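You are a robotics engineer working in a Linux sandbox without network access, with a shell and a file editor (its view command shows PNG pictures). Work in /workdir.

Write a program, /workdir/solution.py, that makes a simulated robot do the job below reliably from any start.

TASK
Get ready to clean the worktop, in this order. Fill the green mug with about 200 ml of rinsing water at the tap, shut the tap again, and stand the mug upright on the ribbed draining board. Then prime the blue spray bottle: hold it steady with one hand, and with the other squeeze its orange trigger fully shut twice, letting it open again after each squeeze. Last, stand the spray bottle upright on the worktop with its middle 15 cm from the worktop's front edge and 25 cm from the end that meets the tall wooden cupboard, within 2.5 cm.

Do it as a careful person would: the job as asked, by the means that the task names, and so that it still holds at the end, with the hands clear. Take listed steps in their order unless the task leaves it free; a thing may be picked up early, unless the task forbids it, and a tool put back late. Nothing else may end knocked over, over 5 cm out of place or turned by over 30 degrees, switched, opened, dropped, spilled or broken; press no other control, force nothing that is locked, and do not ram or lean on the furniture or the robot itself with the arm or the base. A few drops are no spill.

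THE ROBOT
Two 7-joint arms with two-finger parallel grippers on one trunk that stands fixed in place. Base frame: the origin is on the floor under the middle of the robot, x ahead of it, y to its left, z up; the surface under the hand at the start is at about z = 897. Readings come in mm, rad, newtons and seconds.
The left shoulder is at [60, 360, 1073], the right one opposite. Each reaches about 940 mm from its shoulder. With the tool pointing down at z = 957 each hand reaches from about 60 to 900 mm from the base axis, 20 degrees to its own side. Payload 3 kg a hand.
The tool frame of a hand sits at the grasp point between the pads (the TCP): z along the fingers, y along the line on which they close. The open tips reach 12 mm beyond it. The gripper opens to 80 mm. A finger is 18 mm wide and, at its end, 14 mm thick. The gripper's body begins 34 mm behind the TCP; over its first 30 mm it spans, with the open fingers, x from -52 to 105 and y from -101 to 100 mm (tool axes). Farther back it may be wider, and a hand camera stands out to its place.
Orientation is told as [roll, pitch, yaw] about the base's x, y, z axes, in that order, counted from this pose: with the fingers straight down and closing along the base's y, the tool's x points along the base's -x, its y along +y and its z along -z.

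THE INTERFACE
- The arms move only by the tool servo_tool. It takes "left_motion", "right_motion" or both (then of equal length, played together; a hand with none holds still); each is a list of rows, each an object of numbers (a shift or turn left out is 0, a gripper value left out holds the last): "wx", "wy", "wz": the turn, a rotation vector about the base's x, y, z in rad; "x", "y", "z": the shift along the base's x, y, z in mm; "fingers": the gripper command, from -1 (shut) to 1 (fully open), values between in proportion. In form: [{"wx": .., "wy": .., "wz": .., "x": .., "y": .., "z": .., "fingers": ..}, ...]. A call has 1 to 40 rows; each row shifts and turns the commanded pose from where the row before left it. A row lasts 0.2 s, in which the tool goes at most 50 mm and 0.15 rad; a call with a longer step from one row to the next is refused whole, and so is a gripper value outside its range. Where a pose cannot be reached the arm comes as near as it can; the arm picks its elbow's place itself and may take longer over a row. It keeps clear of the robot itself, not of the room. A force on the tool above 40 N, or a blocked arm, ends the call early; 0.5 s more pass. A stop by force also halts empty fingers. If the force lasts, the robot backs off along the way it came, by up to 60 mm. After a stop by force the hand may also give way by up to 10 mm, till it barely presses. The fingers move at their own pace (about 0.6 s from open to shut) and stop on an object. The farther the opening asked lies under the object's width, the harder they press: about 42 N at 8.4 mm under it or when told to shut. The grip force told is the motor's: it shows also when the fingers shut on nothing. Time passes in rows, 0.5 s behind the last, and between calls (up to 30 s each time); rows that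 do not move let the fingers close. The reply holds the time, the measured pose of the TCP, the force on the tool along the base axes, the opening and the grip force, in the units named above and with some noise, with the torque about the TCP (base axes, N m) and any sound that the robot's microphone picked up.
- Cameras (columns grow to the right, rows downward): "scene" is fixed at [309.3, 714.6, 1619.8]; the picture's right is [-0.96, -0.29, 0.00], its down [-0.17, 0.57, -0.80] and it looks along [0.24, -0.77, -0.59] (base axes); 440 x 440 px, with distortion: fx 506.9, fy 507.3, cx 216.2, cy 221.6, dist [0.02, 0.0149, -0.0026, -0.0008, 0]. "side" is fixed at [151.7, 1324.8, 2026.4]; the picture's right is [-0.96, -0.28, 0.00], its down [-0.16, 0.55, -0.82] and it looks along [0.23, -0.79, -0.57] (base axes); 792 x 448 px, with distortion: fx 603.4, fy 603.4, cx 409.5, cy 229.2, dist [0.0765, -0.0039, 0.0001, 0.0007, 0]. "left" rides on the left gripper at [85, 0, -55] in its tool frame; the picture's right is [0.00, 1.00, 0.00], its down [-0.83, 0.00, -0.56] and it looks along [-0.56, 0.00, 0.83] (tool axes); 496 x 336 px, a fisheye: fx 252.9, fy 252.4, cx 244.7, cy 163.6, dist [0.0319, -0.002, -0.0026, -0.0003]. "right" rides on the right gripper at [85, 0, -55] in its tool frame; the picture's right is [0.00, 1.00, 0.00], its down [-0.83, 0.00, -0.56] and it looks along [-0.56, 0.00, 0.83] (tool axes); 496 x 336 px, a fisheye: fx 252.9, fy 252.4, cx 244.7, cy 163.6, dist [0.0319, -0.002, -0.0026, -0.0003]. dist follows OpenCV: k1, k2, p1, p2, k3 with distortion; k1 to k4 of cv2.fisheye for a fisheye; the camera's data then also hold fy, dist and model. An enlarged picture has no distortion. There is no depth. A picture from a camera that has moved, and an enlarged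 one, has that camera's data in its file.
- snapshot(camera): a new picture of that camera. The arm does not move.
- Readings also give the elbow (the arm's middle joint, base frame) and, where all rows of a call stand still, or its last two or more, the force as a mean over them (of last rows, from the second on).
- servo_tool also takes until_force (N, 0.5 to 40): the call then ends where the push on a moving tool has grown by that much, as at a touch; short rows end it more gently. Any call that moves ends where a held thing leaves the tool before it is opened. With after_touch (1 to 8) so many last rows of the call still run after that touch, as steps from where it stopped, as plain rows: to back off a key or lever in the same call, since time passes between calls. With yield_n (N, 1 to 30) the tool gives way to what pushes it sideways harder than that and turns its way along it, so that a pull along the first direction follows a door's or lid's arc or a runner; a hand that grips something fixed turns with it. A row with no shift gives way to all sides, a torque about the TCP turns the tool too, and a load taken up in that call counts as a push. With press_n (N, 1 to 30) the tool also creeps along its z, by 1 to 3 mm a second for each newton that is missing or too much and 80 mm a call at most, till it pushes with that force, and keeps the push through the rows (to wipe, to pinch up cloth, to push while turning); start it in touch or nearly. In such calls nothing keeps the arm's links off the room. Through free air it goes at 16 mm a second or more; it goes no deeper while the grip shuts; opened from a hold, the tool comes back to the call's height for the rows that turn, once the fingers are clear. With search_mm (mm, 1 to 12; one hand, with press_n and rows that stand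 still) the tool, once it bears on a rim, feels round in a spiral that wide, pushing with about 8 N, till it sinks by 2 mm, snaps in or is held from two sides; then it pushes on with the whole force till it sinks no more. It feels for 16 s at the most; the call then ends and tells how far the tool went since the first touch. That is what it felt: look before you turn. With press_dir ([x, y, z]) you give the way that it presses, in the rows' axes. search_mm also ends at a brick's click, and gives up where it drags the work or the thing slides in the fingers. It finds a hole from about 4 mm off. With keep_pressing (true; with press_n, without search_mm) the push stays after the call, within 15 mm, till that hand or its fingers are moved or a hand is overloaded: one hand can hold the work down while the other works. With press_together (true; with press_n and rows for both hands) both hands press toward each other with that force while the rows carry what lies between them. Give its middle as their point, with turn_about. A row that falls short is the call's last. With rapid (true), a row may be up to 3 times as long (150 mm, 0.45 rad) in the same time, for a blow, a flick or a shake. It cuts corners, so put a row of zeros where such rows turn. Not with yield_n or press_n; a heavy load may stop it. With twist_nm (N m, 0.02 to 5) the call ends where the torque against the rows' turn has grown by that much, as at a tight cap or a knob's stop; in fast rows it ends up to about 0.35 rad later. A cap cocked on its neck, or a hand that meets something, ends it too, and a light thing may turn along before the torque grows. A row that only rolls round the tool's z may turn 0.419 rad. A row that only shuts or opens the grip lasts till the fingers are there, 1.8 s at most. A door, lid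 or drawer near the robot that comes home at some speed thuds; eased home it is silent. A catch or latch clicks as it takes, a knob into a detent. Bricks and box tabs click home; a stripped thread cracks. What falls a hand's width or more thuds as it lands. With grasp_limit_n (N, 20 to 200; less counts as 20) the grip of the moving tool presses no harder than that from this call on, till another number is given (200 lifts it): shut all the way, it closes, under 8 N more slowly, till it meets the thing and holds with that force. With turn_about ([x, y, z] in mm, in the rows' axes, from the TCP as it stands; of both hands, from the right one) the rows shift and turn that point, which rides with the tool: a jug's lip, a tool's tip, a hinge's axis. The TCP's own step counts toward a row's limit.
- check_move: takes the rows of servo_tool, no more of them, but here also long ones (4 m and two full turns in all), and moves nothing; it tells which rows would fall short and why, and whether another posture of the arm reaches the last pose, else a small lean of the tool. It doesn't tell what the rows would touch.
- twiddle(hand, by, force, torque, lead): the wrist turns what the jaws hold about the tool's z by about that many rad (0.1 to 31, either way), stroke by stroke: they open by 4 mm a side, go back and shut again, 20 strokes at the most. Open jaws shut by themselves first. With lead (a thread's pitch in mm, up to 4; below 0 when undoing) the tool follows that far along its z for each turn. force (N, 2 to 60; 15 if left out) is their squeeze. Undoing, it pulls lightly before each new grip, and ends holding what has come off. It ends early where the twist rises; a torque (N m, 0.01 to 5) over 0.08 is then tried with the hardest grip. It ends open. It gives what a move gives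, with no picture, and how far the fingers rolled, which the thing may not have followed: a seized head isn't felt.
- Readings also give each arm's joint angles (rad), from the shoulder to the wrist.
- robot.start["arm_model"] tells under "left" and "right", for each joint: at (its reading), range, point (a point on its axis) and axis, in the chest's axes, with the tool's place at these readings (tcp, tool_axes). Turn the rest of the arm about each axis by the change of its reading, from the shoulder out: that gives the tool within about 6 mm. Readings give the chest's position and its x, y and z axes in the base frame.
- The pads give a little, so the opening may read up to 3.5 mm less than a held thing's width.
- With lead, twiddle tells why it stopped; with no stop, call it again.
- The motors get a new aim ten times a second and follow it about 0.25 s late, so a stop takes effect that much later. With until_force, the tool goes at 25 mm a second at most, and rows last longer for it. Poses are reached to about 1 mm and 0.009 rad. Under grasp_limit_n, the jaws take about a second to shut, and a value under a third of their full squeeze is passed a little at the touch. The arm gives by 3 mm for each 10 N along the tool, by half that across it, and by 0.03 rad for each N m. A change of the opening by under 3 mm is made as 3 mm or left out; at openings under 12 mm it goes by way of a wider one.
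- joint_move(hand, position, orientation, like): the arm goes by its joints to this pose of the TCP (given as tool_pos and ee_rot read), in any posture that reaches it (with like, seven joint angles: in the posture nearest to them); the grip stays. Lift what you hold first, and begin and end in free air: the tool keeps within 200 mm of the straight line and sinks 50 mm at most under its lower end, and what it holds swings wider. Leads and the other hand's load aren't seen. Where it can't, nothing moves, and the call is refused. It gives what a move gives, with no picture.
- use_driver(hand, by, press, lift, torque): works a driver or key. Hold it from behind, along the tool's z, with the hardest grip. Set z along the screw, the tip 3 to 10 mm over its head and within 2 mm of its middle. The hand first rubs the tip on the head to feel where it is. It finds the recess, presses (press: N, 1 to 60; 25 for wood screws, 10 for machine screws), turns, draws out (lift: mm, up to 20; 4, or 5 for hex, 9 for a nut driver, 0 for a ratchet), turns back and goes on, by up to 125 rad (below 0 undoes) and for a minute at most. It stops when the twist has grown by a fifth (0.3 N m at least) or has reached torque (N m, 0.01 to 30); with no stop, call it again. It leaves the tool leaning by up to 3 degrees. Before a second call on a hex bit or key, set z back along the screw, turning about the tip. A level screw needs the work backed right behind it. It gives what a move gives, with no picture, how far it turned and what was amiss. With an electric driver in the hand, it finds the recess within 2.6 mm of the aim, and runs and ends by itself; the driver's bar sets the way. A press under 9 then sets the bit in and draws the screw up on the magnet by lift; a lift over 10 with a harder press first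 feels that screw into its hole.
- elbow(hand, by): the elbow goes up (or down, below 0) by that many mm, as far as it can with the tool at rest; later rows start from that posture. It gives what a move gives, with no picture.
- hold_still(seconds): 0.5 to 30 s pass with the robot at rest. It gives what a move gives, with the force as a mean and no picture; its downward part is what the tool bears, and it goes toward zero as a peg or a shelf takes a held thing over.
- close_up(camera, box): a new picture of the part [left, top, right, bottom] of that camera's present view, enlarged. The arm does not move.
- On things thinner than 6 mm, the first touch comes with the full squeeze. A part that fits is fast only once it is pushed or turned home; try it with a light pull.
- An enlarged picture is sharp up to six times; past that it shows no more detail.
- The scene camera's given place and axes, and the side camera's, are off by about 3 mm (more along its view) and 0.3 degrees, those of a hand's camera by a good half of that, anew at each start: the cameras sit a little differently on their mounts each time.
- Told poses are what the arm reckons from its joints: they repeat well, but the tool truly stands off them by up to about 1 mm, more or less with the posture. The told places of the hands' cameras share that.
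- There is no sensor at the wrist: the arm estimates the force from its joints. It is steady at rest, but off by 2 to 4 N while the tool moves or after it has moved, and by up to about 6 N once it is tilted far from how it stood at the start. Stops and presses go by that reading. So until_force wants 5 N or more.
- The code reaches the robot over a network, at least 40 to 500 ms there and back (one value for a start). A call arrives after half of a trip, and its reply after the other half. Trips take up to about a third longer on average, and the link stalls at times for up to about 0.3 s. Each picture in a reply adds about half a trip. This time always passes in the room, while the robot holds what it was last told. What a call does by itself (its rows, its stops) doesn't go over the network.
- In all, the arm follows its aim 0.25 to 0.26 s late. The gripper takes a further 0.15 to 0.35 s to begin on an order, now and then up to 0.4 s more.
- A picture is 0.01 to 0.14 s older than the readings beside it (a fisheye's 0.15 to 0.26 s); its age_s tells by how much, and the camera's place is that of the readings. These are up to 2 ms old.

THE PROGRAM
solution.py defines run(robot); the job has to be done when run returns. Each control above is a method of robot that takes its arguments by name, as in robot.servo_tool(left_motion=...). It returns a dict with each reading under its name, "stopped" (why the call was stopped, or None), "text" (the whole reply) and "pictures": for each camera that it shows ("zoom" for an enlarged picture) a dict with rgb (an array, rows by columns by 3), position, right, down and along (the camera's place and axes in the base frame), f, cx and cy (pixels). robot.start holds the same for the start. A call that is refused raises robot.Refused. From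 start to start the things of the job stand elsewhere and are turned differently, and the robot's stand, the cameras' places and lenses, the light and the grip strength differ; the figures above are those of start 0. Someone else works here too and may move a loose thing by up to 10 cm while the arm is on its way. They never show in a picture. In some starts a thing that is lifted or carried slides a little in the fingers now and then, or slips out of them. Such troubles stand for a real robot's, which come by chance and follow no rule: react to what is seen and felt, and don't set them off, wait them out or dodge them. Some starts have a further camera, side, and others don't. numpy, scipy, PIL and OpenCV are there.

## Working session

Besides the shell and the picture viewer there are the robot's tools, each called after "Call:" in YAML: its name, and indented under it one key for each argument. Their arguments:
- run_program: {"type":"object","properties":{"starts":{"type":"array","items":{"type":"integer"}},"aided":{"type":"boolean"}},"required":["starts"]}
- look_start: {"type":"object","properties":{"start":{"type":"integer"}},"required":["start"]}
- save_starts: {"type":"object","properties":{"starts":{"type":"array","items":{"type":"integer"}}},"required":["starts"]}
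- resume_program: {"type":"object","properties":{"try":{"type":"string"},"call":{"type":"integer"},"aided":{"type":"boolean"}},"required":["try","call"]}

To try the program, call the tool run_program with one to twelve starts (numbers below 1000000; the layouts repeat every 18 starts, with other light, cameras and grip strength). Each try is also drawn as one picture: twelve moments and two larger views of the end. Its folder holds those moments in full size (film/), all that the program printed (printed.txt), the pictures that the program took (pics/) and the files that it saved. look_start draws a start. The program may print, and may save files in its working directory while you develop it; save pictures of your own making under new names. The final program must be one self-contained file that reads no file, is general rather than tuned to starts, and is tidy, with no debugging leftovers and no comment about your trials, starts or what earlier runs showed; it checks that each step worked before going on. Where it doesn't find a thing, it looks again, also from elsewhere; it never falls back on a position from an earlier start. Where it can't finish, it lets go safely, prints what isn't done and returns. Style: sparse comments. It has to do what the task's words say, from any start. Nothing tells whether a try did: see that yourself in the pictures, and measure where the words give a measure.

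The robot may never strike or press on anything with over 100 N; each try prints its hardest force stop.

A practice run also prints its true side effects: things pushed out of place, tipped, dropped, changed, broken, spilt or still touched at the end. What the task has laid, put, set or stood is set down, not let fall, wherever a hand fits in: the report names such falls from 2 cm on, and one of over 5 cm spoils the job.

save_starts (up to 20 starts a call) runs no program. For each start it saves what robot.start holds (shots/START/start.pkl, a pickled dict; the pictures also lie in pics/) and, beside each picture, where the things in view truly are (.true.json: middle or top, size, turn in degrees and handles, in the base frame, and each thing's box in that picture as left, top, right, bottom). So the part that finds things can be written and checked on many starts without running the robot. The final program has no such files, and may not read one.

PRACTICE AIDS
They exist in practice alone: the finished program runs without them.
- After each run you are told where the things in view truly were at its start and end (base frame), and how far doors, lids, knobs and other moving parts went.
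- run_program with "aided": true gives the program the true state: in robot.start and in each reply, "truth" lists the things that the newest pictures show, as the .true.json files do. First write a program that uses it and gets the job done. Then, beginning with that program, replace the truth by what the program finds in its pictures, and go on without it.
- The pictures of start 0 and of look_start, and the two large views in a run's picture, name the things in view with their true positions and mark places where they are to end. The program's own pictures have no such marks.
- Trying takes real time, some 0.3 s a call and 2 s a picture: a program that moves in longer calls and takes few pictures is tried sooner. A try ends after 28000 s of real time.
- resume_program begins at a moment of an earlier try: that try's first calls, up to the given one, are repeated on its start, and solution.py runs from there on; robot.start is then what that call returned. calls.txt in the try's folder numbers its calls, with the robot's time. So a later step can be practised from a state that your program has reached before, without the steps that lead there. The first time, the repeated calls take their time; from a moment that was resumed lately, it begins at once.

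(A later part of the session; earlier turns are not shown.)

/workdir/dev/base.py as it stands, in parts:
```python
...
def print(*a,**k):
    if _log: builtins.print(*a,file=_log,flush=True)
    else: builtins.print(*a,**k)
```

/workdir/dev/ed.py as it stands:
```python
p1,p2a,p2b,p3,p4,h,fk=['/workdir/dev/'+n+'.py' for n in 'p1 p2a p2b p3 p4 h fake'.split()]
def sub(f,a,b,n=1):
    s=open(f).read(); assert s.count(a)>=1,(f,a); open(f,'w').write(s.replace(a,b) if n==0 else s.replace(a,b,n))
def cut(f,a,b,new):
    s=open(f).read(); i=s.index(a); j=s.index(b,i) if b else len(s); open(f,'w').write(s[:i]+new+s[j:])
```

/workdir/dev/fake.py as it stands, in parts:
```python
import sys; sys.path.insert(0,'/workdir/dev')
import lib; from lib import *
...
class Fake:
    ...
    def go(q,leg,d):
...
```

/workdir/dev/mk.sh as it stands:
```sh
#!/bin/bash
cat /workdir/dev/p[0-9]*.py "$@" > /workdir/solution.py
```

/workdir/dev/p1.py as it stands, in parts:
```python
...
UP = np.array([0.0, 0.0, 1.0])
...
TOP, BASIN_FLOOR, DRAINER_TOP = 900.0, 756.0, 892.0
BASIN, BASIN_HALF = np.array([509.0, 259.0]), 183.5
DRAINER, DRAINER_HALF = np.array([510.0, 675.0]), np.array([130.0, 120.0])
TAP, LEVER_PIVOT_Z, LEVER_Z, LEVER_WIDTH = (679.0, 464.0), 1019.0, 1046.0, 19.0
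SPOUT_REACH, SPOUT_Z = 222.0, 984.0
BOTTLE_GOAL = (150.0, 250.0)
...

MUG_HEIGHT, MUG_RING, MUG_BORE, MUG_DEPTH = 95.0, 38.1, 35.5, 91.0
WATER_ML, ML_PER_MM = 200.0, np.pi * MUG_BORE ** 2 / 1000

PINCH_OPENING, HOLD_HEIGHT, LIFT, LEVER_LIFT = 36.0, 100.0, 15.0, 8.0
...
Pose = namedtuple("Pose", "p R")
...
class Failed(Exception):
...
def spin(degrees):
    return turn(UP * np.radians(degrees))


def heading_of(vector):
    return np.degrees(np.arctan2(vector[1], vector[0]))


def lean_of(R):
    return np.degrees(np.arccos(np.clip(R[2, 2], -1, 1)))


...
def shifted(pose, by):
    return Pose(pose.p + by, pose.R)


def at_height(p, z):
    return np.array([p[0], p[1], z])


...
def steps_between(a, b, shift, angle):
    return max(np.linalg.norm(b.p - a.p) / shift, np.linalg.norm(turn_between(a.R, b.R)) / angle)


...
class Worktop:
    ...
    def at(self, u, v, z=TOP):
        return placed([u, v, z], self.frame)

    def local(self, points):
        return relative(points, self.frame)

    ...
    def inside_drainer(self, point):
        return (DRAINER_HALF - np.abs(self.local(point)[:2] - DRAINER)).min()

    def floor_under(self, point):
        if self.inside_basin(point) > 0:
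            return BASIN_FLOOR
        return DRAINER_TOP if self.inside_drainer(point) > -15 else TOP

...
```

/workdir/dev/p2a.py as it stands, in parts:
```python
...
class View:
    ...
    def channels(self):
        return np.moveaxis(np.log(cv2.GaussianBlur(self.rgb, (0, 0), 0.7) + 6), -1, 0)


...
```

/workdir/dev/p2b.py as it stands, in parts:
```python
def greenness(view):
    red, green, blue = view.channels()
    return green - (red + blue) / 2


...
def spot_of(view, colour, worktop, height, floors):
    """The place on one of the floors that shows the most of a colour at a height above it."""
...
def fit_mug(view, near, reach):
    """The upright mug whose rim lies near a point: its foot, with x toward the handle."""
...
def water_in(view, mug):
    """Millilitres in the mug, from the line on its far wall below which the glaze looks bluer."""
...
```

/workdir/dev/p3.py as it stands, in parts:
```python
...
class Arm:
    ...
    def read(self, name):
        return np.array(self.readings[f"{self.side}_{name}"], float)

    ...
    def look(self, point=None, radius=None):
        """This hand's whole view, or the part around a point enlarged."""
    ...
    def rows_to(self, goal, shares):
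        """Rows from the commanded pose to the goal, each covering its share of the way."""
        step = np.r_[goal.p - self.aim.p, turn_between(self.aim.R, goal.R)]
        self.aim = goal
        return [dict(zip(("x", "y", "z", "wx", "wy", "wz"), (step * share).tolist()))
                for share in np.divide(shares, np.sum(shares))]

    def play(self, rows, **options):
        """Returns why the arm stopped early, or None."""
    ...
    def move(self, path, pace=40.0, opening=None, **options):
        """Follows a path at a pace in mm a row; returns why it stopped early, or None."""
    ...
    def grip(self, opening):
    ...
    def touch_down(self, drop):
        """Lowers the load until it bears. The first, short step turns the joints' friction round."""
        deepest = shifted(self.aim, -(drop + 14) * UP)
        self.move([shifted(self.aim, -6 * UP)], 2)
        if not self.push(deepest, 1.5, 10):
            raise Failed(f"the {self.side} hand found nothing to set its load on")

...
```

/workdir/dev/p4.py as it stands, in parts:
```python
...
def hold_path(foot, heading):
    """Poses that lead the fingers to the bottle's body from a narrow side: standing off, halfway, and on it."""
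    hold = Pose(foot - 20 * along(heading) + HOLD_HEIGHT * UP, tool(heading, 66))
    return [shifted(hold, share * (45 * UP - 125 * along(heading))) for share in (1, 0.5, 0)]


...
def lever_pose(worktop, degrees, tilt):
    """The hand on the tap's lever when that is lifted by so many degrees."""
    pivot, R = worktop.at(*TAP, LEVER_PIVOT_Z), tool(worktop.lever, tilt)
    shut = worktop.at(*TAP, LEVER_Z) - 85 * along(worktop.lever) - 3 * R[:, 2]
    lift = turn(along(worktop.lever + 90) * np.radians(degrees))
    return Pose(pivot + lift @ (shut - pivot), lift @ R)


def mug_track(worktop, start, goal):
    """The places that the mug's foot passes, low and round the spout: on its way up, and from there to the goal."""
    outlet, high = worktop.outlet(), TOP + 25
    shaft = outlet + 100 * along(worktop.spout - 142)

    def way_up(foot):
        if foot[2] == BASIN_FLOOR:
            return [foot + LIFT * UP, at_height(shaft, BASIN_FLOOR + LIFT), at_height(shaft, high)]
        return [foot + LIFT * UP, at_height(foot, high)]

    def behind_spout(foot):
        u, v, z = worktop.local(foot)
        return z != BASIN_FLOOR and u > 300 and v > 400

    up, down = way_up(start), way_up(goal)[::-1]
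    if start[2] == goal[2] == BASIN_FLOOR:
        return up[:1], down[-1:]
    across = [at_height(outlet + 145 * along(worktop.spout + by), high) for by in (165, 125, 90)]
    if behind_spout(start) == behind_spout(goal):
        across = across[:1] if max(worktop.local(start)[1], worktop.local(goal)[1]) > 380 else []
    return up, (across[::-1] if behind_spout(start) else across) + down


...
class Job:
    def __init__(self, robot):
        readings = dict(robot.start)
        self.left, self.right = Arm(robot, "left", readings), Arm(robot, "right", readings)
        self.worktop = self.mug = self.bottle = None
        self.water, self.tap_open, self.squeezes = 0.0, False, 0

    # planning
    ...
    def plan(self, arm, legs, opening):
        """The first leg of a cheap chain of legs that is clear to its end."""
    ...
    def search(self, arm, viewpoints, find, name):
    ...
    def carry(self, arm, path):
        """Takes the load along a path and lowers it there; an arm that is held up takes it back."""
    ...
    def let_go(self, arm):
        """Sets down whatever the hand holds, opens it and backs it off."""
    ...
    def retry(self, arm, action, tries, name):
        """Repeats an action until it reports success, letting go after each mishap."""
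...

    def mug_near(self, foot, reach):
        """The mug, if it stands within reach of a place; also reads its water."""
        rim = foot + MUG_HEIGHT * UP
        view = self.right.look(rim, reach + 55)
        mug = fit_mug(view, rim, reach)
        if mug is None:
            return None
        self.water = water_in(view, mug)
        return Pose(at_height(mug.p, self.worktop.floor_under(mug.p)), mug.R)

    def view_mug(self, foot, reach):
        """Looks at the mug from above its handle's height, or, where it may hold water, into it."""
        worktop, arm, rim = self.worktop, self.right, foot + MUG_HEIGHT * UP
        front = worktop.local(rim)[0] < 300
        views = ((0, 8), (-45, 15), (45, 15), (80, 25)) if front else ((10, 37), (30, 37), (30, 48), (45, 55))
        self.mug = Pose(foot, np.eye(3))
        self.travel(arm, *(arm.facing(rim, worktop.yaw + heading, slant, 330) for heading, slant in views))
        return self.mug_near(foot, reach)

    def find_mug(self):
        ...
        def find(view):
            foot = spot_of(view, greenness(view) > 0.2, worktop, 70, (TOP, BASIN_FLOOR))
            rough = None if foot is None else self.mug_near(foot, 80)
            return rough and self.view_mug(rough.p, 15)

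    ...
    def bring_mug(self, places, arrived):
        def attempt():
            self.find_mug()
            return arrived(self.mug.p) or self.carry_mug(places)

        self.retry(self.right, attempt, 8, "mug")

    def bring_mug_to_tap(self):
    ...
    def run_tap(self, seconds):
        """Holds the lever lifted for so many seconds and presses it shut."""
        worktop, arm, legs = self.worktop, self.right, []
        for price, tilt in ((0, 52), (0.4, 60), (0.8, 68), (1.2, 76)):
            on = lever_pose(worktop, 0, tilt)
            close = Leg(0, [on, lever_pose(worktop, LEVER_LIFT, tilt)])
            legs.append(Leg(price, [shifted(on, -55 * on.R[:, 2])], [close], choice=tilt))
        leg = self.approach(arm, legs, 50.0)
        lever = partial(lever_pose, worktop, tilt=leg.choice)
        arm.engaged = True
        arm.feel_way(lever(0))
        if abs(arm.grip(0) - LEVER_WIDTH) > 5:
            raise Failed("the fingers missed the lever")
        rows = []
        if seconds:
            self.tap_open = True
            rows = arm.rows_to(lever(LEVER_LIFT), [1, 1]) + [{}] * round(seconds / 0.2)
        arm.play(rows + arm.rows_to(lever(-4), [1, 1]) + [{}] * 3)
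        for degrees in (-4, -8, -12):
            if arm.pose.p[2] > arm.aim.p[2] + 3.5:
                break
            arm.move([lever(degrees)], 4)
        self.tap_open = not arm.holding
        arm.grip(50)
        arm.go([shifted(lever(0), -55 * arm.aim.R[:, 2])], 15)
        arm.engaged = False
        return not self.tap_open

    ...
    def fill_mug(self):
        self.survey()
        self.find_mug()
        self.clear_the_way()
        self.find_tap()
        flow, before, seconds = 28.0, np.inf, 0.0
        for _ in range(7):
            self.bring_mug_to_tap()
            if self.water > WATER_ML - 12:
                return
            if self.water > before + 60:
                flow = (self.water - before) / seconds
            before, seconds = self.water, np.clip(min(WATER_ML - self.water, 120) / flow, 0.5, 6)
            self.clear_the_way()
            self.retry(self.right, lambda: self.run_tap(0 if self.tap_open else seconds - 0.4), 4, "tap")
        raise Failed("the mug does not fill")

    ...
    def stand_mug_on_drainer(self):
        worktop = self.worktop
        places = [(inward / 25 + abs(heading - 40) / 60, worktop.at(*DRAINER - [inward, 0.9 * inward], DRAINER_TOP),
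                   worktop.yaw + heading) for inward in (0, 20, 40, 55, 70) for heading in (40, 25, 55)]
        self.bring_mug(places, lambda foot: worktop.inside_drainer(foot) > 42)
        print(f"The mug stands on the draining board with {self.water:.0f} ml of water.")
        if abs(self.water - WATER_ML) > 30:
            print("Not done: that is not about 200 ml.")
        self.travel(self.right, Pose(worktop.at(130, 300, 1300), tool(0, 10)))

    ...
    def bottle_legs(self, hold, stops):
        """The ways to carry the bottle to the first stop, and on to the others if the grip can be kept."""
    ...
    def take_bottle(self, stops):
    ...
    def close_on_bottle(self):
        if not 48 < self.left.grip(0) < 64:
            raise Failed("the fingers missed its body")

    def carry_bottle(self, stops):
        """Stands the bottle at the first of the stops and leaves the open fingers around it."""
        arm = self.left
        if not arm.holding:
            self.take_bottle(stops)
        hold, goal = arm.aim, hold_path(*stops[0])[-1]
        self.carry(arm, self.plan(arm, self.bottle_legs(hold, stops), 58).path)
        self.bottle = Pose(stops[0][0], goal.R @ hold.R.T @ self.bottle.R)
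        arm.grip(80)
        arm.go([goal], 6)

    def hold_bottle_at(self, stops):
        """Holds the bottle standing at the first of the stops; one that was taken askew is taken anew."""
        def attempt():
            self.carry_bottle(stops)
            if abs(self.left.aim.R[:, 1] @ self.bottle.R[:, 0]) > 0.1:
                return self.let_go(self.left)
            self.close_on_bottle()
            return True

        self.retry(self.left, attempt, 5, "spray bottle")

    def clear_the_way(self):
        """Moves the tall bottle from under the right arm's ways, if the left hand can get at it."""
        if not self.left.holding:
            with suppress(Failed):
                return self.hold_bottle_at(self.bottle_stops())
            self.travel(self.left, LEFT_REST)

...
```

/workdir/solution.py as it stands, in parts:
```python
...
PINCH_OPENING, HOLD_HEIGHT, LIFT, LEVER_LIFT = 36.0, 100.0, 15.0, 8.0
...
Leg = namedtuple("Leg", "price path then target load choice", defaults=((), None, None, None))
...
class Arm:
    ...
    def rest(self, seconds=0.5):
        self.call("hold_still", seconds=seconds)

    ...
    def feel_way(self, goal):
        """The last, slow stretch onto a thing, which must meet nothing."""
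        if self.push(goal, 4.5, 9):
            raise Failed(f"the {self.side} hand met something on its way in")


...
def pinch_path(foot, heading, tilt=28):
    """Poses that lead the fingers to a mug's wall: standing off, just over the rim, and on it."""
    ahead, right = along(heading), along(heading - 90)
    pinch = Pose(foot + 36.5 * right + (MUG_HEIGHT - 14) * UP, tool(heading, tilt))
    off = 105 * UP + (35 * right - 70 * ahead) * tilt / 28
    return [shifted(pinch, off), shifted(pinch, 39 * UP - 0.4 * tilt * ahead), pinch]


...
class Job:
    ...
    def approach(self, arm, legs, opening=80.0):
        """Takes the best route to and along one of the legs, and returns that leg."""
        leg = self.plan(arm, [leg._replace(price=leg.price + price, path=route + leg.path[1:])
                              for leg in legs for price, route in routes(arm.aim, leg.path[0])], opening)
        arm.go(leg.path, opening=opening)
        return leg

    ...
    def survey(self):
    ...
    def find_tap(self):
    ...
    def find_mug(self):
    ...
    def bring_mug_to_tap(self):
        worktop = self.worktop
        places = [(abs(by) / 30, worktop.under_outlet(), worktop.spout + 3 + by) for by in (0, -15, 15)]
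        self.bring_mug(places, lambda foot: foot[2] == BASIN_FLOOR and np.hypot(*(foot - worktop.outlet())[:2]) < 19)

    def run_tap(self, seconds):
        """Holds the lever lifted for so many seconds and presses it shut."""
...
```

```bash
cd /workdir; export OMP_NUM_THREADS=1; python - <<'E'
import sys; sys.path.insert(0,'/workdir/dev')
from ed import *
sub(p1,'''DRAINER, DRAINER_HALF = np.array([510.0, 675.0]), np.array([130.0, 120.0])
''','''DRAINER, DRAINER_HALF = np.array([510.0, 675.0]), np.array([130.0, 120.0])
GROOVE, RIB_PITCH = 494.0, 64.0
''')
sub(p3,'''        self.move([shifted(self.aim, -6 * UP)], 2)
''','''        self.move([shifted(self.aim, -6 * UP)], 2, until_force=16)
''')
sub(p4,'''    if behind_spout(start) == behind_spout(goal):
        across = across[:1] if max(worktop.local(start)[1], worktop.local(goal)[1]) > 380 else []
''','''    if behind_spout(start) == behind_spout(goal):
        past_spout = not behind_spout(goal) and worktop.local([start, goal])[:, 1].max() > 380
        across = across[:1] if past_spout else []
''')
sub(p4,'''        self.water, self.tap_open, self.squeezes = 0.0, False, 0
''','''        self.water, self.mug_lean, self.tap_open, self.squeezes = 0.0, 0.0, False, 0
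''')
cut(p4,'    def mug_near(','    def view_mug(','''    def mug_near(self, foot, reach, gauge=False):
        """The mug, if it stands within reach of a place. A slanted view can also gauge its water and its lean."""
        rim = foot + MUG_HEIGHT * UP
        view = self.right.look(rim, reach + 55)
        mug = fit_mug(view, rim, reach)
        if mug is None:
            return None
        if gauge:
            self.water, self.mug_lean = water_in(view, mug), lean_of(mug.R)
        return Pose(at_height(mug.p, self.worktop.floor_under(mug.p)), spin(heading_of(mug.R[:, 0])))

''')
sub(p4,'''        return self.mug_near(foot, reach)
''','''        return self.mug_near(foot, reach, gauge=not front)
''')
sub(p4,'''            foot = spot_of(view, greenness(view) > 0.2, worktop, 70, (TOP, BASIN_FLOOR))
''','''            red, green, _ = view.channels()
            foot = spot_of(view, (greenness(view) > 0.2) & (green > red), worktop, 70, (TOP, BASIN_FLOOR))
''')
cut(p4,'''        places = [(inward / 25''','''        print(f"The mug stands''','''        # The foot stands level across a groove or squarely on a rib, but not on a rib's edge.
        places = [(price + short / 40 + abs(heading - 40) / 60, worktop.at(u, DRAINER[1] - short, DRAINER_TOP),
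                   worktop.yaw + heading) for price, u in ((0, GROOVE), (1.5, GROOVE - RIB_PITCH / 2))
                  for short in (10, 35, 60) for heading in (40, 25, 55)]
        self.bring_mug(places, lambda foot: worktop.inside_drainer(foot) > 42 and self.mug_lean < 4)
''')
cut(p4,'    def carry_bottle(','    def clear_the_way(','''    def carry_bottle(self, stops):
        """Stands the bottle at the first of the stops and leaves the open fingers around it."""
        arm = self.left
        hold, goal = arm.aim, hold_path(*stops[0])[-1]
        self.carry(arm, self.plan(arm, self.bottle_legs(hold, stops), 58).path)
        self.bottle = Pose(stops[0][0], goal.R @ hold.R.T @ self.bottle.R)
        arm.grip(80)

    def hold_bottle_at(self, stops):
        """Holds the bottle standing at the first of the stops; one that has slid or sits askew is taken anew."""
        arm, goal = self.left, hold_path(*stops[0])[-1]

        def attempt():
            if not arm.holding:
                self.take_bottle(stops)
            if steps_between(arm.aim, goal, 25, 0.15) > 1:
                self.carry_bottle(stops)
                if arm.aim.p[2] > goal.p[2] + 6:
                    raise Failed("it has slid in the fingers")
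                arm.go([goal], 6)
                self.close_on_bottle()
            if abs(arm.aim.R[:, 1] @ self.bottle.R[:, 0]) > 0.1:
                raise Failed("it sits askew in the fingers")
            return True

        self.retry(arm, attempt, 6, "spray bottle")

''')
sub(p4,'''        def attempt():
            self.carry_bottle(stops)
            self.let_go(self.left)
''','''        def attempt():
            if not self.left.holding:
                self.take_bottle(stops)
            self.carry_bottle(stops)
            self.let_go(self.left)
''')
E
cat dev/dry.sh dev/dryf.sh; sed -n 1,200p dev/fake.py | head -150; python - <<'E'
import glob,re
for d in sorted(glob.glob('/workdir/runs/0[01][890]_start*')):
    L=open(d+'/log.txt').read().split('\n'); o=[]
    last=0
    for i,l in enumerate(L):
        if l.startswith('run_tap'):
            w=next((float(x.split('->')[1]) for x in L[i:] if 'water_in' in x),None)
            n=[int(re.search(r' n(\d+)',x).group(1)) for x in L[i:i+10] if ' r servo' in x]
            o.append((l.split()[1],n[:6],w))
    print(d[-12:],o)
E
```

```text
#!/bin/bash
export OMP_NUM_THREADS=1; cd /workdir
python dev/fake.py $1 0 2 4 6 8 10 12 14 16 > /tmp/a.txt 2>&1 &
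python dev/fake.py $1 1 3 5 7 9 11 13 15 17 > /tmp/b.txt 2>&1; wait; cat /tmp/a.txt /tmp/b.txt | cut -c1-${2:-220}
#!/bin/bash
for s in "$@"; do /workdir/dev/dry.sh $s 250 | sed 's/furn[4-9]([a-z:]*)//; s/furn-5(l:)//; s/q46[0-9]([a-z:]*)//; s/load[4-9]([a-z:]*)//; s/tap[4-9]([a-z:]*)//; s/UT:fitap //' | grep -v "ok t[0-9]* n[0-9]* cpu[0-9]* [-0-9> ]*|pl[0-9] \[[0-9. ]*\] *$"; done
import sys; sys.path.insert(0,'/workdir/dev')
import lib; from lib import *
G=lib.__dict__
class Fake:
    Refused=KeyboardInterrupt
    def __init__(s,i,seed=None,verbose=False):
        s.start=start(i); T=truth(i); D=np.array(eval(os.environ.get('SHIFT','0,0'))+(0,)); s.W=Worktop(*(T['origin']+D[:2]),0); s.W.spout,s.W.lever=36.9,5.0; s.verbose=verbose
        m=T['mug']; s.mug=Pose(at_height(np.array(m['centre'])-19*along(m['yaw']),900),spin(m['yaw']))
        s.bottle=Pose(at_height(np.array(T['spray bottle']['centre'])+[0,3.5,0],900),spin(-90))
        s.mug,s.bottle=shifted(s.mug,D),shifted(s.bottle,D)
        if seed:
            r=np.random.default_rng(seed*100+i)
            while True:
                mu=Pose(s.mug.p+r.uniform(0,100)*along(r.uniform(0,360)),spin(r.uniform(0,360)))
                bo=Pose(s.bottle.p+r.uniform(0,100)*along(r.uniform(0,360)),spin(-90+r.uniform(-10,10)))
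                if 45<s.W.local(mu.p)[0]<285 and 40<s.W.local(bo.p)[0]<290 and gap_between(placed_balls(MUG_BALLS,mu),placed_balls(BOTTLE_BALLS,bo))>10: break
            s.mug,s.bottle=mu,bo
        ch=Pose(np.array(s.start['chest position']),np.array(s.start['chest axes']).T)
        s.K={h:Kinematics(s.start['arm_model'][h],ch) for h in('left','right')}
        s.q={h:np.array(s.start[h+'_joint angles']) for h in s.K}; s.aim={h:tp(s.start,h) for h in s.K}
        s.w={h:80. for h in s.K}; s.g={h:0 for h in s.K}; s.held={}; s.water=0; s.t=0; s.worst={}; s.stage=''; s.n=0; s.trace=[]
    def reply(s,stopped=None):
        o={'stopped':stopped,'clock':s.t,'text':''}; s.n+=1
        for h in s.K:
            p=s.K[h].forward(s.q[h])[0]
            o.update({h+'_tool_pos':p.p,h+'_ee_rot':Rotation.from_matrix(p.R@TOOL_DOWN).as_euler('xyz'),h+'_joint angles':s.q[h],h+'_gripper_width':s.w[h],h+'_gripper_force':s.g[h],h+'_contact_force':[0,0,12 if s.aim[h].p[2]<1046 else 0]})
        return o
    def note(s,h):
        B=s.K[h].balls(s.q[h],s.w[h]); o='left' if h=='right' else 'right'; q=s.q[h]
        d={'furn':(s.W.distance(B[:,:3])-B[:,3]).min(),'tap':gap_between(B,s.W.tap_balls()),'arm':gap_between(B,s.K[o].balls(s.q[o],s.w[o])),'room':100*s.K[h].room(q).min(),'q4':100*q[3],'mast':gap_between(B,MAST_BALLS)}
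        if h=='right' and 'sq' not in s.stage: d['bot']=gap_between(B,placed_balls(BOTTLE_BALLS,s.bottle))
        if h=='left': d['mug']=gap_between(B,placed_balls(MUG_BALLS,s.mug))
        if s.held.get(h,[0])[0]=='mug': d['load']=gap_between(placed_balls(MUG_BALLS,s.mug),s.W.tap_balls())
        for k,v in d.items():
            if v<s.worst.get(k,(1e9,))[0]: s.worst[k]=(v,h[0]+':'+s.stage)
    def hold_still(s,seconds): s.t+=seconds; return s.reply()
    def joint_move(s,hand,position,orientation,like): s.q[hand]=np.array(like); s.aim[hand]=Pose(np.array(position),Rotation.from_euler('xyz',orientation).as_matrix()@TOOL_DOWN); s.t+=2; s.note(hand); return s.reply()
    def servo_tool(s,left_motion=None,right_motion=None,until_force=None,**k):
        h='left' if left_motion else 'right'; rows=left_motion or right_motion; assert len(rows)<=40; s.t+=0.5
        for r in rows:
            d=np.array([r.get(a,0) for a in 'xyz']); w=np.array([r.get('w'+a,0) for a in 'xyz']); assert np.linalg.norm(d)<=50 and np.linalg.norm(w)<=0.15
            s.aim[h]=a=Pose(s.aim[h].p+d,turn(w)@s.aim[h].R); s.t+=0.2
            if h=='right' and s.w[h]==19 and a.p[2]<lever_pose(s.W,0,52).p[2]: a=Pose(at_height(a.p,lever_pose(s.W,0,52).p[2]),a.R)
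            q=s.K[h].solve(s.q[h],a)
            if q is not None and s.K[h].room(q).min()>0: s.q[h]=q
            if 'fingers' in r:
                want=(r['fingers']+1)*40; width,name=0,None
                if h=='left' and np.linalg.norm(a.p-s.bottle.p-100*UP)<40: width,name=55,'bottle'
                if h=='right':
                    if np.linalg.norm(a.p-s.mug.p-81*UP)<45: width,name=6,'mug'
                    elif np.linalg.norm(a.p-lever_pose(s.W,0,52).p)<25: width=19
                    elif np.linalg.norm(a.p-s.bottle.p-209*UP)<30: width=52
                s.w[h]=max(want,width); s.g[h]=42 if want<width-3 else 0; s.held.pop(h,None)
                if name and want<width: o=getattr(s,name); s.held[h]=(name,relative(o.p,a),a.R.T@o.R)
            if h=='right' and s.w[h]==19 and a.p[2]>lever_pose(s.W,4,52).p[2]: s.water+=26*0.2
            s.note(h)
            if h in s.held:
                n,p,R=s.held[h]; o=Pose(placed(p,a),a.R@R); setattr(s,n,o)
                if until_force and o.p[2]<=s.W.floor_under(o.p)+0.01:
                    setattr(s,n,Pose(at_height(o.p,s.W.floor_under(o.p)),o.R)); s.aim[h]=a=shifted(a,(s.W.floor_under(o.p)-o.p[2])*UP); s.q[h]=s.K[h].solve(s.q[h],a); return s.reply('touch')
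        if s.verbose: print('   ',s.stage,h[0],s.aim[h].p,s.q[h],round(s.K[h].swivel(s.q[h])))
        return s.reply()
def explain(J,F,arm,legs,opening):
    from collections import Counter
    print(F.stage,arm.side,'q',arm.joints,'p',arm.aim.p,'mug',F.mug.p,round(heading_of(F.mug.R[:,0])),'bot',F.bottle.p,round(heading_of(F.bottle.R[:,0])),'W',F.W.frame.p); C=Counter()
    def go(q,leg,d):
        P=[q]
        for k,g in enumerate(leg.path):
            p=arm.model.follow(P[-1],[g])
            if p is None:
                x=P[-1]; a=arm.model.forward(x)[0]; r='?'
                for t in np.linspace(0,1,40):
                    x=arm.model.solve(x,between(a,g,t))
                    if x is None: r='reach'; break
                    if arm.model.room(x).min()<0.04: r=f'j{arm.model.room(x).argmin()+1}'; break
                    if x[3]<.62: r='stretch'; break
                C[(d,leg.choice if d==0 and np.ndim(leg.choice)==0 and leg.choice is None else None,r,k-len(leg.path))]+=1; return
            P+=p[1:]
        if J.cost(arm,P,leg,opening)==np.inf:
            ob=J.obstacles(arm,leg.target); best=(1e9,)
            for x in P:
                B=arm.model.balls(x,opening); f=F.W.distance(B[:,:3])-B[:,3]; D=np.linalg.norm(B[:,None,:3]-ob[None,:,:3],axis=-1)-B[:,None,3]-ob[None,:,3]
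                i,j=np.unravel_index(D.argmin(),D.shape)
                best=min(best,(f.min(),f'furn b{f.argmin()} at {(B[f.argmin(),:3]/100).round()}'),(D.min(),f'b{i} vs {(ob[j,:3]/100).round()}'))
            C[(d,best[1] if best[0]<4 else 'load')]+=1; return
        for n in leg.then: go(P[-1],n,d+1)
    for l in legs: go(arm.joints,l,0)
    for k,v in C.most_common(9): print('   ',v,k)
def dry(i,seed=None,verbose=False):
    F=Fake(i,seed,verbose)
    class V: pass
    Arm.look=lambda self,*a: V()
    G['find_worktop']=lambda v: Worktop(*F.W.frame.p[:2],0)
    G['swing_of']=lambda v,w,o,h: 36.9 if o is SPOUT_OUTLINE else 5.0
    G['greenness']=lambda v: np.zeros(1); G['bottle_colours']=lambda v:(0,0)
    G['spot_of']=lambda v,c,w,h,fl: (F.mug if len(fl)>1 else F.bottle).p
    G['fit_mug']=lambda v,n,r: F.mug if np.linalg.norm((F.mug.p-n)[:2])<r*1.3 else None; G['fit_bottle']=lambda *a,**k: F.bottle; G['water_in']=lambda *a: F.water
    class BM:
        def __init__(s,*a,**k): pass
        def improve(s,*a): return F.bottle
        def accepted(s,p,**a): return p
    G['BottleMatch']=BM; G['trigger_travel']=lambda *a: 0 if F.w['right']>60 else 20
    J=G['Job'](F); notes=[]
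    for n in "find_tap find_mug find_bottle carry_mug run_tap take_bottle carry_bottle squeeze_twice place_bottle let_go".split():
        def mk(n,fn):
            def g(*a,**k):
                old=F.stage; F.stage=n[:2]+n.split('_')[1][:3]
                try: return fn(*a,**k)
                finally: F.stage=old
            return g
        setattr(J,n,mk(n,getattr(J,n)))
    pl=J.plan; pc=[0]
    def pl2(*a,**k):
        t0=time.time()
        try: o=pl(*a,**k)
        except Failed:
            if os.environ.get('WHY'): explain(J,F,*a); sys.exit()
            raise
        finally: pc[0]=max(pc[0],time.time()-t0)
        if o.choice is not None and F.stage=='camug': notes.append(round(o.choice[0]) if np.ndim(o.choice[0])==0 else f'>{o.choice[1]:.0f}')
        if F.stage=='camug' and np.ndim(o.choice[0])==0 and o.choice[1]!=28: notes.append('HANDY')
        if any(np.ndim(p)==1 for p in o.path if not isinstance(p,Pose)): notes.append('UT:'+F.stage)
        if o.load is not None: notes.extend(f'{F.stage[2]}sw{p}' for p in o.path if not isinstance(p,Pose))
        return o
    J.plan=pl2; out=[]
    G['print']=lambda *a: out.append(a[0]); G['Job'],J0=(lambda r: J),G['Job']
    t=time.time()
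    try: run(F)
    finally: G['Job']=J0; del G['print']
    res=' '.join(o for o in out if not o.startswith('The ')) or 'ok'; notes=' '.join(map(str,notes))+f' |pl{pc[0]:.0f}'
    print(i,seed,res,f't{F.t:.0f} n{F.n} cpu{time.time()-t:.0f}',notes,F.W.local(F.mug.p)[:2].round(),' '.join(f'{k}{v:.0f}({st})' for k,(v,st) in F.worst.items() if v<{'q4':70,'room':15}.get(k,10)),flush=True)
    return F
if __name__=='__main__':
    seed=int(sys.argv[1])
    for i in sys.argv[2:]:
        dry(int(i.rstrip('v')),seed,i.endswith('v'))
s/008_start0 [('3.9', [8, 13, 1, 26, 2, 1], 115.8), ('2.7', [8, 13, 1, 21, 2, 1], 200.9)]
s/009_start1 [('3.9', [8, 13, 1, 26, 2, 1], 118.8), ('2.5', [8, 13, 1, 20, 2, 1], 194.0)]
/009_start14 [('3.9', [], None)]
s/009_start2 [('3.9', [8, 13, 1, 26, 2, 1], 112.8), ('2.9', [8, 13, 1, 22, 2, 1], 199.9)]
s/009_start3 [('3.9', [8, 13, 1, 26, 2, 1], 111.8), ('3.0', [8, 13, 1, 22, 2, 1], 198.9)]
s/009_start5 [('3.9', [8, 13, 1, 26, 2, 1], 108.9), ('3.2', [8, 13, 1, 23, 2, 1], 201.9)]
s/009_start6 [('3.9', [8, 13, 1, 26, 2, 1], 121.7), ('2.4', [8, 13, 1, 19, 2, 1], 198.9)]
s/009_start7 []
s/009_start8 [('3.9', [8, 13, 1, 26, 2, 1], 119.8), ('2.5', [8, 13, 1, 19, 2, 1], 196.0)]
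/010_start10 [('3.9', [8, 13, 1, 26, 1, 6], 119.8), ('2.5', [8, 13, 1, 19, 1, 6], 189.1)]
/010_start14 [('3.9', [9, 13, 1, 26, 1, 6], 116.8), ('2.7', [9, 13, 1, 20, 1, 6], 195.0)]
/010_start15 [('3.9', [8, 13, 1, 26, 1, 6], 123.7), ('2.2', [8, 13, 1, 18, 1, 6], 189.1)]
/010_start16 [('3.9', [8, 13, 1, 26, 1, 6], 121.7), ('2.4', [8, 13, 1, 19, 1, 6], 195.0)]
/010_start17 [('3.9', [8, 13, 1, 26, 1, 4], 125.7), ('2.1', [8, 13, 1, 18, 1, 6], 194.0)]
s/010_start7 [('3.9', [8, 13, 1, 26, 1, 6], 119.8), ('2.5', [8, 13, 1, 19, 1, 6], 191.0)]
s/010_start8 [('3.9', [8, 13, 1, 26, 1, 6], 113.8), ('2.8', [8, 13, 1, 21, 1, 6], 196.0)]
s/010_start9 [('3.9', [8, 13, 1, 26, 1, 6], 122.7), ('2.3', [8, 13, 1, 18, 1, 4], 191.0)]
```

```bash
cd /workdir; export OMP_NUM_THREADS=1; cat > dev/x_weigh.py <<'E'


def run(robot):
    job = Job(robot); arm = job.right
    job.survey(); job.find_mug(); job.clear_the_way(); job.find_tap(); job.bring_mug_to_tap()
    def cycles():
        base, f = arm.aim, []
        for _ in range(4):
            for dz in (34, 24, 14, 24):
                arm.move([shifted(base, dz * UP)], 5)
                if dz == 24:
                    arm.rest(3); f.append(arm.read("contact_force")[2])
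        arm.move([base], 3)
        return np.array(f)
    def weigh():
        heading = job.worktop.spout + 3
        path = pinch_path(job.mug.p, heading)
        job.approach(arm, [Leg(0, path[:1], [Leg(0, path[1:], target=job.mug)])], PINCH_OPENING)
        arm.go(path[1:2], 25); arm.feel_way(path[2])
        a = cycles(); arm.grip(0); b = cycles(); arm.grip(PINCH_OPENING); c = cycles()
        arm.go(path[1::-1], 20)
        print("level", round(job.water, 1), "weight g", round(((a.mean() + c.mean()) / 2 - b.mean()) / 9.81e-3, 1), a.round(2)[:4].tolist(), b.round(2)[:4].tolist())
    for k in range(6):
        if k in (0, 2, 4, 5): weigh()
        else: print("level", round(job.water, 1))
        if k < 5:
            job.run_tap(1.6); job.bring_mug_to_tap()
E
dev/mk.sh dev/x_weigh.py; python -c "import ast;ast.parse(open('solution.py').read())"
```

```text
(no output)
```

Call:
run_program:
  starts: [16,3]
  aided: true

```text
start 16: the program ran to its end; ended at 843 s after 428 calls; force stops 0; side effects: spray is still touched; picture: runs/011_start16/film.png
truly, at the start (base frame, mm): mug middle [434.0, -168.0, 947.0], turned -111.0 degrees; draining board top [760.0, 225.0, 892.0], turned -90.0 degrees; spray bottle middle [452.0, 142.0, 1035.0], turned 90.0 degrees; spray bottle trigger middle [452.0, 106.0, 1125.0], turned to -0.0 degrees (shut 0.0, open 20.0); worktop middle [675.0, 699.0, 881.0], turned -90.0 degrees; tap lever middle [897.0, 11.0, 1041.0], turned to -0.0 degrees (shut 0.0, open 28.0); cooker hood high fan button middle [604.0, 437.0, 1562.0], slid to -0.0 (shut 0.0, open 2.0); tap temperature dome middle [929.0, 14.0, 1018.0], turned to 0.0 degrees (shut -45.0, open 45.0); saucepan lid middle [813.0, 533.0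, 1019.0], turned 125.0 degrees; tap spout middle [881.0, -22.0, 971.0], turned to 45.0 degrees (shut 0.0, open 62.0); cooker hood low fan button middle [604.0, 472.0, 1562.0], slid to -0.0 (shut 0.0, open 2.0); front ring knob middle [613.0, 541.0, 913.0], turned to 0.0 degrees (shut 0.0, open 270.0)
truly, at the end (base frame, mm): mug middle [749.0, -143.0, 803.0], turned -133.0 degrees; draining board top [760.0, 225.0, 892.0], turned -90.0 degrees; spray bottle middle [463.0, 361.0, 1035.0], turned 88.0 degrees; spray bottle trigger middle [462.0, 324.0, 1125.0], turned to -0.0 degrees (shut 0.0, open 20.0); worktop middle [675.0, 699.0, 881.0], turned -90.0 degrees; front ring knob middle [613.0, 541.0, 913.0], turned to 0.0 degrees (shut 0.0, open 270.0); tap spout middle [881.0, -22.0, 971.0], turned to 45.0 degrees (shut 0.0, open 62.0); tap lever middle [897.0, 12.0, 1041.0], turned to 0.0 degrees (shut 0.0, open 28.0); sink plug middle [1058.0, -250.0, 926.0], turned -90.0 degrees; soap dish middle [1058.0, -206.0, 913.0], turned -90.0 degrees; washing-up liquid bottle middle [1058.0, -187.0, 979.0], turned -96.0 degrees; tap temperature dome middle [929.0, 14.0, 1018.0], turned to -1.3 degrees (shut -45.0, open 45.0); pump collar middle [1058.0, -187.0, 990.0], turned -96.0 degrees; back ring knob middle [613.0, 661.0, 913.0], turned to 0.0 degrees (shut 0.0, open 270.0); washing-up liquid pump middle [1052.0, -184.0, 1080.0], slid to -0.0 (shut 0.0, open 7.0); sink caddy middle [1061.0, -51.0, 965.0], turned -90.0 degrees
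truly, parts that move: spray bottle trigger turns from 0 (shut) to 20 (open) degrees: -0 at the start, -0 to -0 on the way, -0 at the end; tap lever turns from 0 (shut) to 28 (open) degrees: -0 at the start, -0 to -0 on the way, 0 at the end; cooker hood high fan button slides from 0 (shut) to 2 (open) mm: -0 at the start, -0 to -0 on the way, -0 at the end; tap temperature dome turns from -45 (shut) to 45 (open) degrees: 0 at the start, -1.7 to 0 on the way, -1.3 at the end; tap spout turns from 0 (shut) to 62 (open) degrees: 45 at the start, 45 to 45 on the way, 45 at the end; cooker hood low fan button slides from 0 (shut) to 2 (open) mm: -0 at the start, -0 to -0 on the way, -0 at the end; front ring knob turns from 0 (shut) to 270 (open) degrees: 0 at the start, 0 to 0 on the way, 0 at the end; cooker hood light button slides from 0 (shut) to 2 (open) mm: -0 at the start, -0 to -0 on the way, -0 at the end
level 0.0 weight g 302.6 [1.7, -0.2, 0.3, -0.4] [-4.0, -3.9, -3.4, -4.7]
level 56.4
level 102.9 weight g 384.8 [1.6, -1.1, -1.1, -1.5] [-3.6, -5.3, -4.2, -3.8]
level 149.5
level 199.9 weight g 527.5 [0.7, -0.9, 0.5, -2.0] [-4.3, -6.6, -5.5, -5.3]
level 252.4 weight g 538.4 [1.0, -2.6, -0.4, -0.4] [-7.3, -5.8, -3.5, -5.3]

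start 3: the program ran to its end; ended at 944 s after 461 calls; force stops 0; side effects: spray is still touched; picture: runs/011_start3/film.png
truly, at the start (base frame, mm): mug middle [364.0, -190.0, 947.0], turned -116.0 degrees; draining board top [760.0, 225.0, 892.0], turned -90.0 degrees; spray bottle middle [428.0, 121.0, 1035.0], turned 90.0 degrees; spray bottle trigger middle [428.0, 85.0, 1125.0], turned to -0.0 degrees (shut 0.0, open 20.0); worktop middle [675.0, 699.0, 881.0], turned -90.0 degrees; tap lever middle [897.0, 11.0, 1041.0], turned to -0.0 degrees (shut 0.0, open 28.0); cooker hood high fan button middle [604.0, 437.0, 1562.0], slid to -0.0 (shut 0.0, open 2.0); saucepan lid middle [813.0, 533.0, 1019.0], turned 125.0 degrees; tap temperature dome middle [929.0, 14.0, 1018.0], turned to 0.0 degrees (shut -45.0, open 45.0); front ring knob middle [613.0, 541.0, 913.0], turned to 0.0 degrees (shut 0.0, open 270.0); cooker hood low fan button middle [604.0, 472.0, 1562.0], slid to -0.0 (shut 0.0, open 2.0); tap spout middle [881.0, -22.0, 971.0], turned to 45.0 degrees (shut 0.0, open 62.0)
truly, at the end (base frame, mm): mug middle [741.0, -118.0, 803.0], turned 129.0 degrees; draining board top [760.0, 225.0, 892.0], turned -90.0 degrees; spray bottle middle [462.0, 357.0, 1035.0], turned 89.0 degrees; spray bottle trigger middle [462.0, 320.0, 1125.0], turned to -0.0 degrees (shut 0.0, open 20.0); worktop middle [675.0, 699.0, 881.0], turned -90.0 degrees; front ring knob middle [613.0, 541.0, 913.0], turned to 0.0 degrees (shut 0.0, open 270.0); tap spout middle [881.0, -22.0, 971.0], turned to 45.0 degrees (shut 0.0, open 62.0); tap lever middle [897.0, 11.0, 1041.0], turned to 0.0 degrees (shut 0.0, open 28.0); tap temperature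 dome middle [929.0, 14.0, 1018.0], turned to -0.3 degrees (shut -45.0, open 45.0); sink plug middle [1058.0, -250.0, 926.0], turned -90.0 degrees; soap dish middle [1058.0, -206.0, 913.0], turned -90.0 degrees; washing-up liquid bottle middle [1058.0, -187.0, 979.0], turned -96.0 degrees; back ring knob middle [613.0, 661.0, 913.0], turned to 0.0 degrees (shut 0.0, open 270.0); pump collar middle [1058.0, -187.0, 990.0], turned -96.0 degrees; washing-up liquid pump middle [1052.0, -184.0, 1080.0], slid to -0.0 (shut 0.0, open 7.0); sink caddy middle [1061.0, -51.0, 965.0], turned -90.0 degrees
truly, parts that move: spray bottle trigger turns from 0 (shut) to 20 (open) degrees: -0 at the start, -0 to -0 on the way, -0 at the end; tap lever turns from 0 (shut) to 28 (open) degrees: -0 at the start, -0 to -0 on the way, 0 at the end; cooker hood high fan button slides from 0 (shut) to 2 (open) mm: -0 at the start, -0 to -0 on the way, -0 at the end; tap temperature dome turns from -45 (shut) to 45 (open) degrees: 0 at the start, -1.4 to 0 on the way, -0.3 at the end; front ring knob turns from 0 (shut) to 270 (open) degrees: 0 at the start, 0 to 0 on the way, 0 at the end; cooker hood low fan button slides from 0 (shut) to 2 (open) mm: -0 at the start, -0 to -0 on the way, -0 at the end; tap spout turns from 0 (shut) to 62 (open) degrees: 45 at the start, 45 to 45 on the way, 45 at the end; cooker hood light button slides from 0 (shut) to 2 (open) mm: -0 at the start, -0 to -0 on the way, -0 at the end
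Trouble with the mug: it does not stand where it stood.
level 0.0 weight g 355.5 [-0.7, 1.0, -0.7, -0.7] [-3.2, -3.5, -2.8, -4.8]
level 56.4
level 104.9 weight g 403.9 [-1.2, 0.4, 0.6, 0.3] [-4.6, -3.8, -6.2, -3.8]
level 152.4
level 198.9 weight g 448.5 [0.0, 0.8, -0.6, -1.8] [-4.7, -5.7, -5.9, -5.0]
level 247.4 weight g 518.0 [-0.6, -1.9, -0.3, -0.8] [-5.2, -7.1, -5.9, -6.1]
```

```bash
cd /workdir; export OMP_NUM_THREADS=1; python - <<'E'
import sys; sys.path.insert(0,'/workdir/dev')
from ed import *
sub(p1,'95.0, 38.1, 35.5, 91.0','95.0, 38.1, 35.5, 89.0')
sub(p1,'''WATER_ML, ML_PER_MM = 200.0, np.pi * MUG_BORE ** 2 / 1000
''','''WATER_ML, ML_PER_MM, SHORTEST_RUN = 200.0, np.pi * MUG_BORE ** 2 / 1000, 0.85
''')
sub(p4,'''        rows = []
        if seconds:
            self.tap_open = True
            rows = arm.rows_to(lever(LEVER_LIFT), [1, 1]) + [{}] * round(seconds / 0.2)
        arm.play(rows + arm.rows_to(lever(-4), [1, 1]) + [{}] * 3)
''','''        wait = []
        if seconds:
            self.tap_open = True
            if not arm.play(arm.rows_to(lever(LEVER_LIFT), [1, 1])) and arm.holding:
                wait = [{}] * round((seconds - SHORTEST_RUN) / 0.2)
        arm.play(wait + arm.rows_to(lever(-4), [1, 1]) + [{}] * 3)
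''')
sub(p4,'''        flow, before, seconds = 28.0, np.inf, 0.0''','''        flow, before, seconds = 29.0, np.inf, 0.0''')
sub(p4,'WATER_ML - 12','WATER_ML - 14')
sub(p4,'/ flow, 0.5, 6)','/ flow, SHORTEST_RUN, 6)')
sub(p4,'else seconds - 0.4)','else seconds)')
sub(fk,"    class V: pass\n","    class V:\n        def channels(s): return np.zeros((3,1))\n")
sub(fk,"        if s.verbose: print('   ',s.stage","        if h=='right' and s.w[h]==19 and s.aim[h].p[2]>lever_pose(s.W,4,52).p[2]: s.water+=26*0.7\n        if s.verbose: print('   ',s.stage")
E
dev/mk.sh dev/h.py; time dev/dry.sh 0 200; dev/dryf.sh 1 2
```

```text
0 0 ok t215 n100 cpu4 85 >40 40 >40 |pl3 [494. 665.] 
2 0 ok t217 n105 cpu5 70 >40 40 >40 |pl4 [494. 665.] q468(r:fimug)
4 0 ok t203 n96 cpu4 55 >40 40 >40 |pl3 [494. 665.] 
6 0 ok t204 n99 cpu4 70 >40 40 >40 |pl3 [494. 640.] furn7(r:fitap)
8 0 ok t208 n100 cpu7 UT:fitap 100 >40 25 >25 |pl3 [494. 665.] furn5(r:camug) q464(r:camug)
10 0 ok t205 n97 cpu2 100 >40 40 >40 |pl0 [494. 665.] furn5(r:) q469(r:fimug)
12 0 ok t209 n97 cpu5 175 >40 40 >40 |pl3 [494. 665.] 
14 0 ok t200 n96 cpu9 145 >40 40 >40 |pl6 [462. 615.] furn9(r:fitap) q465(r:rutap)
16 0 ok t205 n99 cpu3 55 >40 40 >40 |pl2 [494. 640.] furn6(r:fitap)
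1 0 ok t211 n99 cpu5 175 >40 40 >40 |pl2 [494. 640.] furn8(r:camug)
3 0 ok t209 n101 cpu5 130 >40 40 >40 |pl3 [494. 640.] furn6(r:fitap)
5 0 ok t212 n99 cpu5 145 >40 40 >40 |pl2 [494. 640.] furn-5(l:)
7 0 ok t248 n121 cpu22 UT:fitap 115 >25 msw-25 10 >25 UT: |pl9 [494. 640.] furn7(r:fitap) tap9(r:camug)
9 0 ok t209 n100 cpu4 175 >40 40 >40 |pl2 [494. 640.] furn9(r:camug)
11 0 ok t207 n100 cpu1 85 >40 40 >40 |pl0 [494. 640.] 
13 0 ok t209 n99 cpu4 70 >40 40 >40 |pl3 [494. 665.] 
15 0 ok t202 n98 cpu2 -20 >40 40 >40 |pl1 [494. 640.] furn8(r:)
17 0 ok t206 n97 cpu4 40 >40 25 >25 |pl2 [494. 640.] 
8 1 ok t208 n100 cpu10 -50 >40 40 >40 |pl7 [494. 640.]  room7(r:camug)
10 1 ok t205 n98 cpu9 70 >40 25 >40 |pl5 [494. 665.] room8(r:camug)
16 1 Trouble with the spray bottle: it sits askew in the fingers. t238 n115 cpu11 160 >40 40 >40 |pl5 [494. 640.] 
3 1 ok t253 n120 cpu7 85 >55 msw-25 40 >40 |pl4 [494. 640.]  load10(r:camug)
13 1 Trouble with the spray bottle: it sits askew in the fingers. t270 n130 cpu11 70 >40 40 >40 bsw25 |pl4 [494. 665.]  room11(l:fibot)
8 2 ok t209 n99 cpu14 -65 >55 40 >40 |pl9 [494. 640.]  room10(r:camug)
10 2 ok t218 n103 cpu51 130 >40 85 >25 msw-25 |pl48 [494. 640.]  
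14 2 Trouble with the spray bottle: it sits askew in the fingers. t223 n108 cpu15 175 >40 55 >40 |pl6 [462. 615.]  
16 2 Trouble with the spray bottle: it sits askew in the fingers. t279 n136 cpu26 130 >40 40 >40 UT: |pl10 [494. 640.]  
1 2 Trouble with the spray bottle: it sits askew in the fingers. t236 n114 cpu8 160 >40 40 >40 |pl4 [494. 640.] 
3 2 Trouble with the spray bottle: it sits askew in the fingers. t237 n111 cpu11 175 >40 55 >40 |pl4 [494. 640.] 
11 2 ok t207 n100 cpu2 -5 >40 40 >40 |pl0 [494. 640.] mast9(r:camug)
17 2 ok t222 n109 cpu5 70 >40 40 >40 bsw0 |pl3 [494. 615.] 
real	0m54.625s
user	1m39.136s
sys	0m0.245s
```

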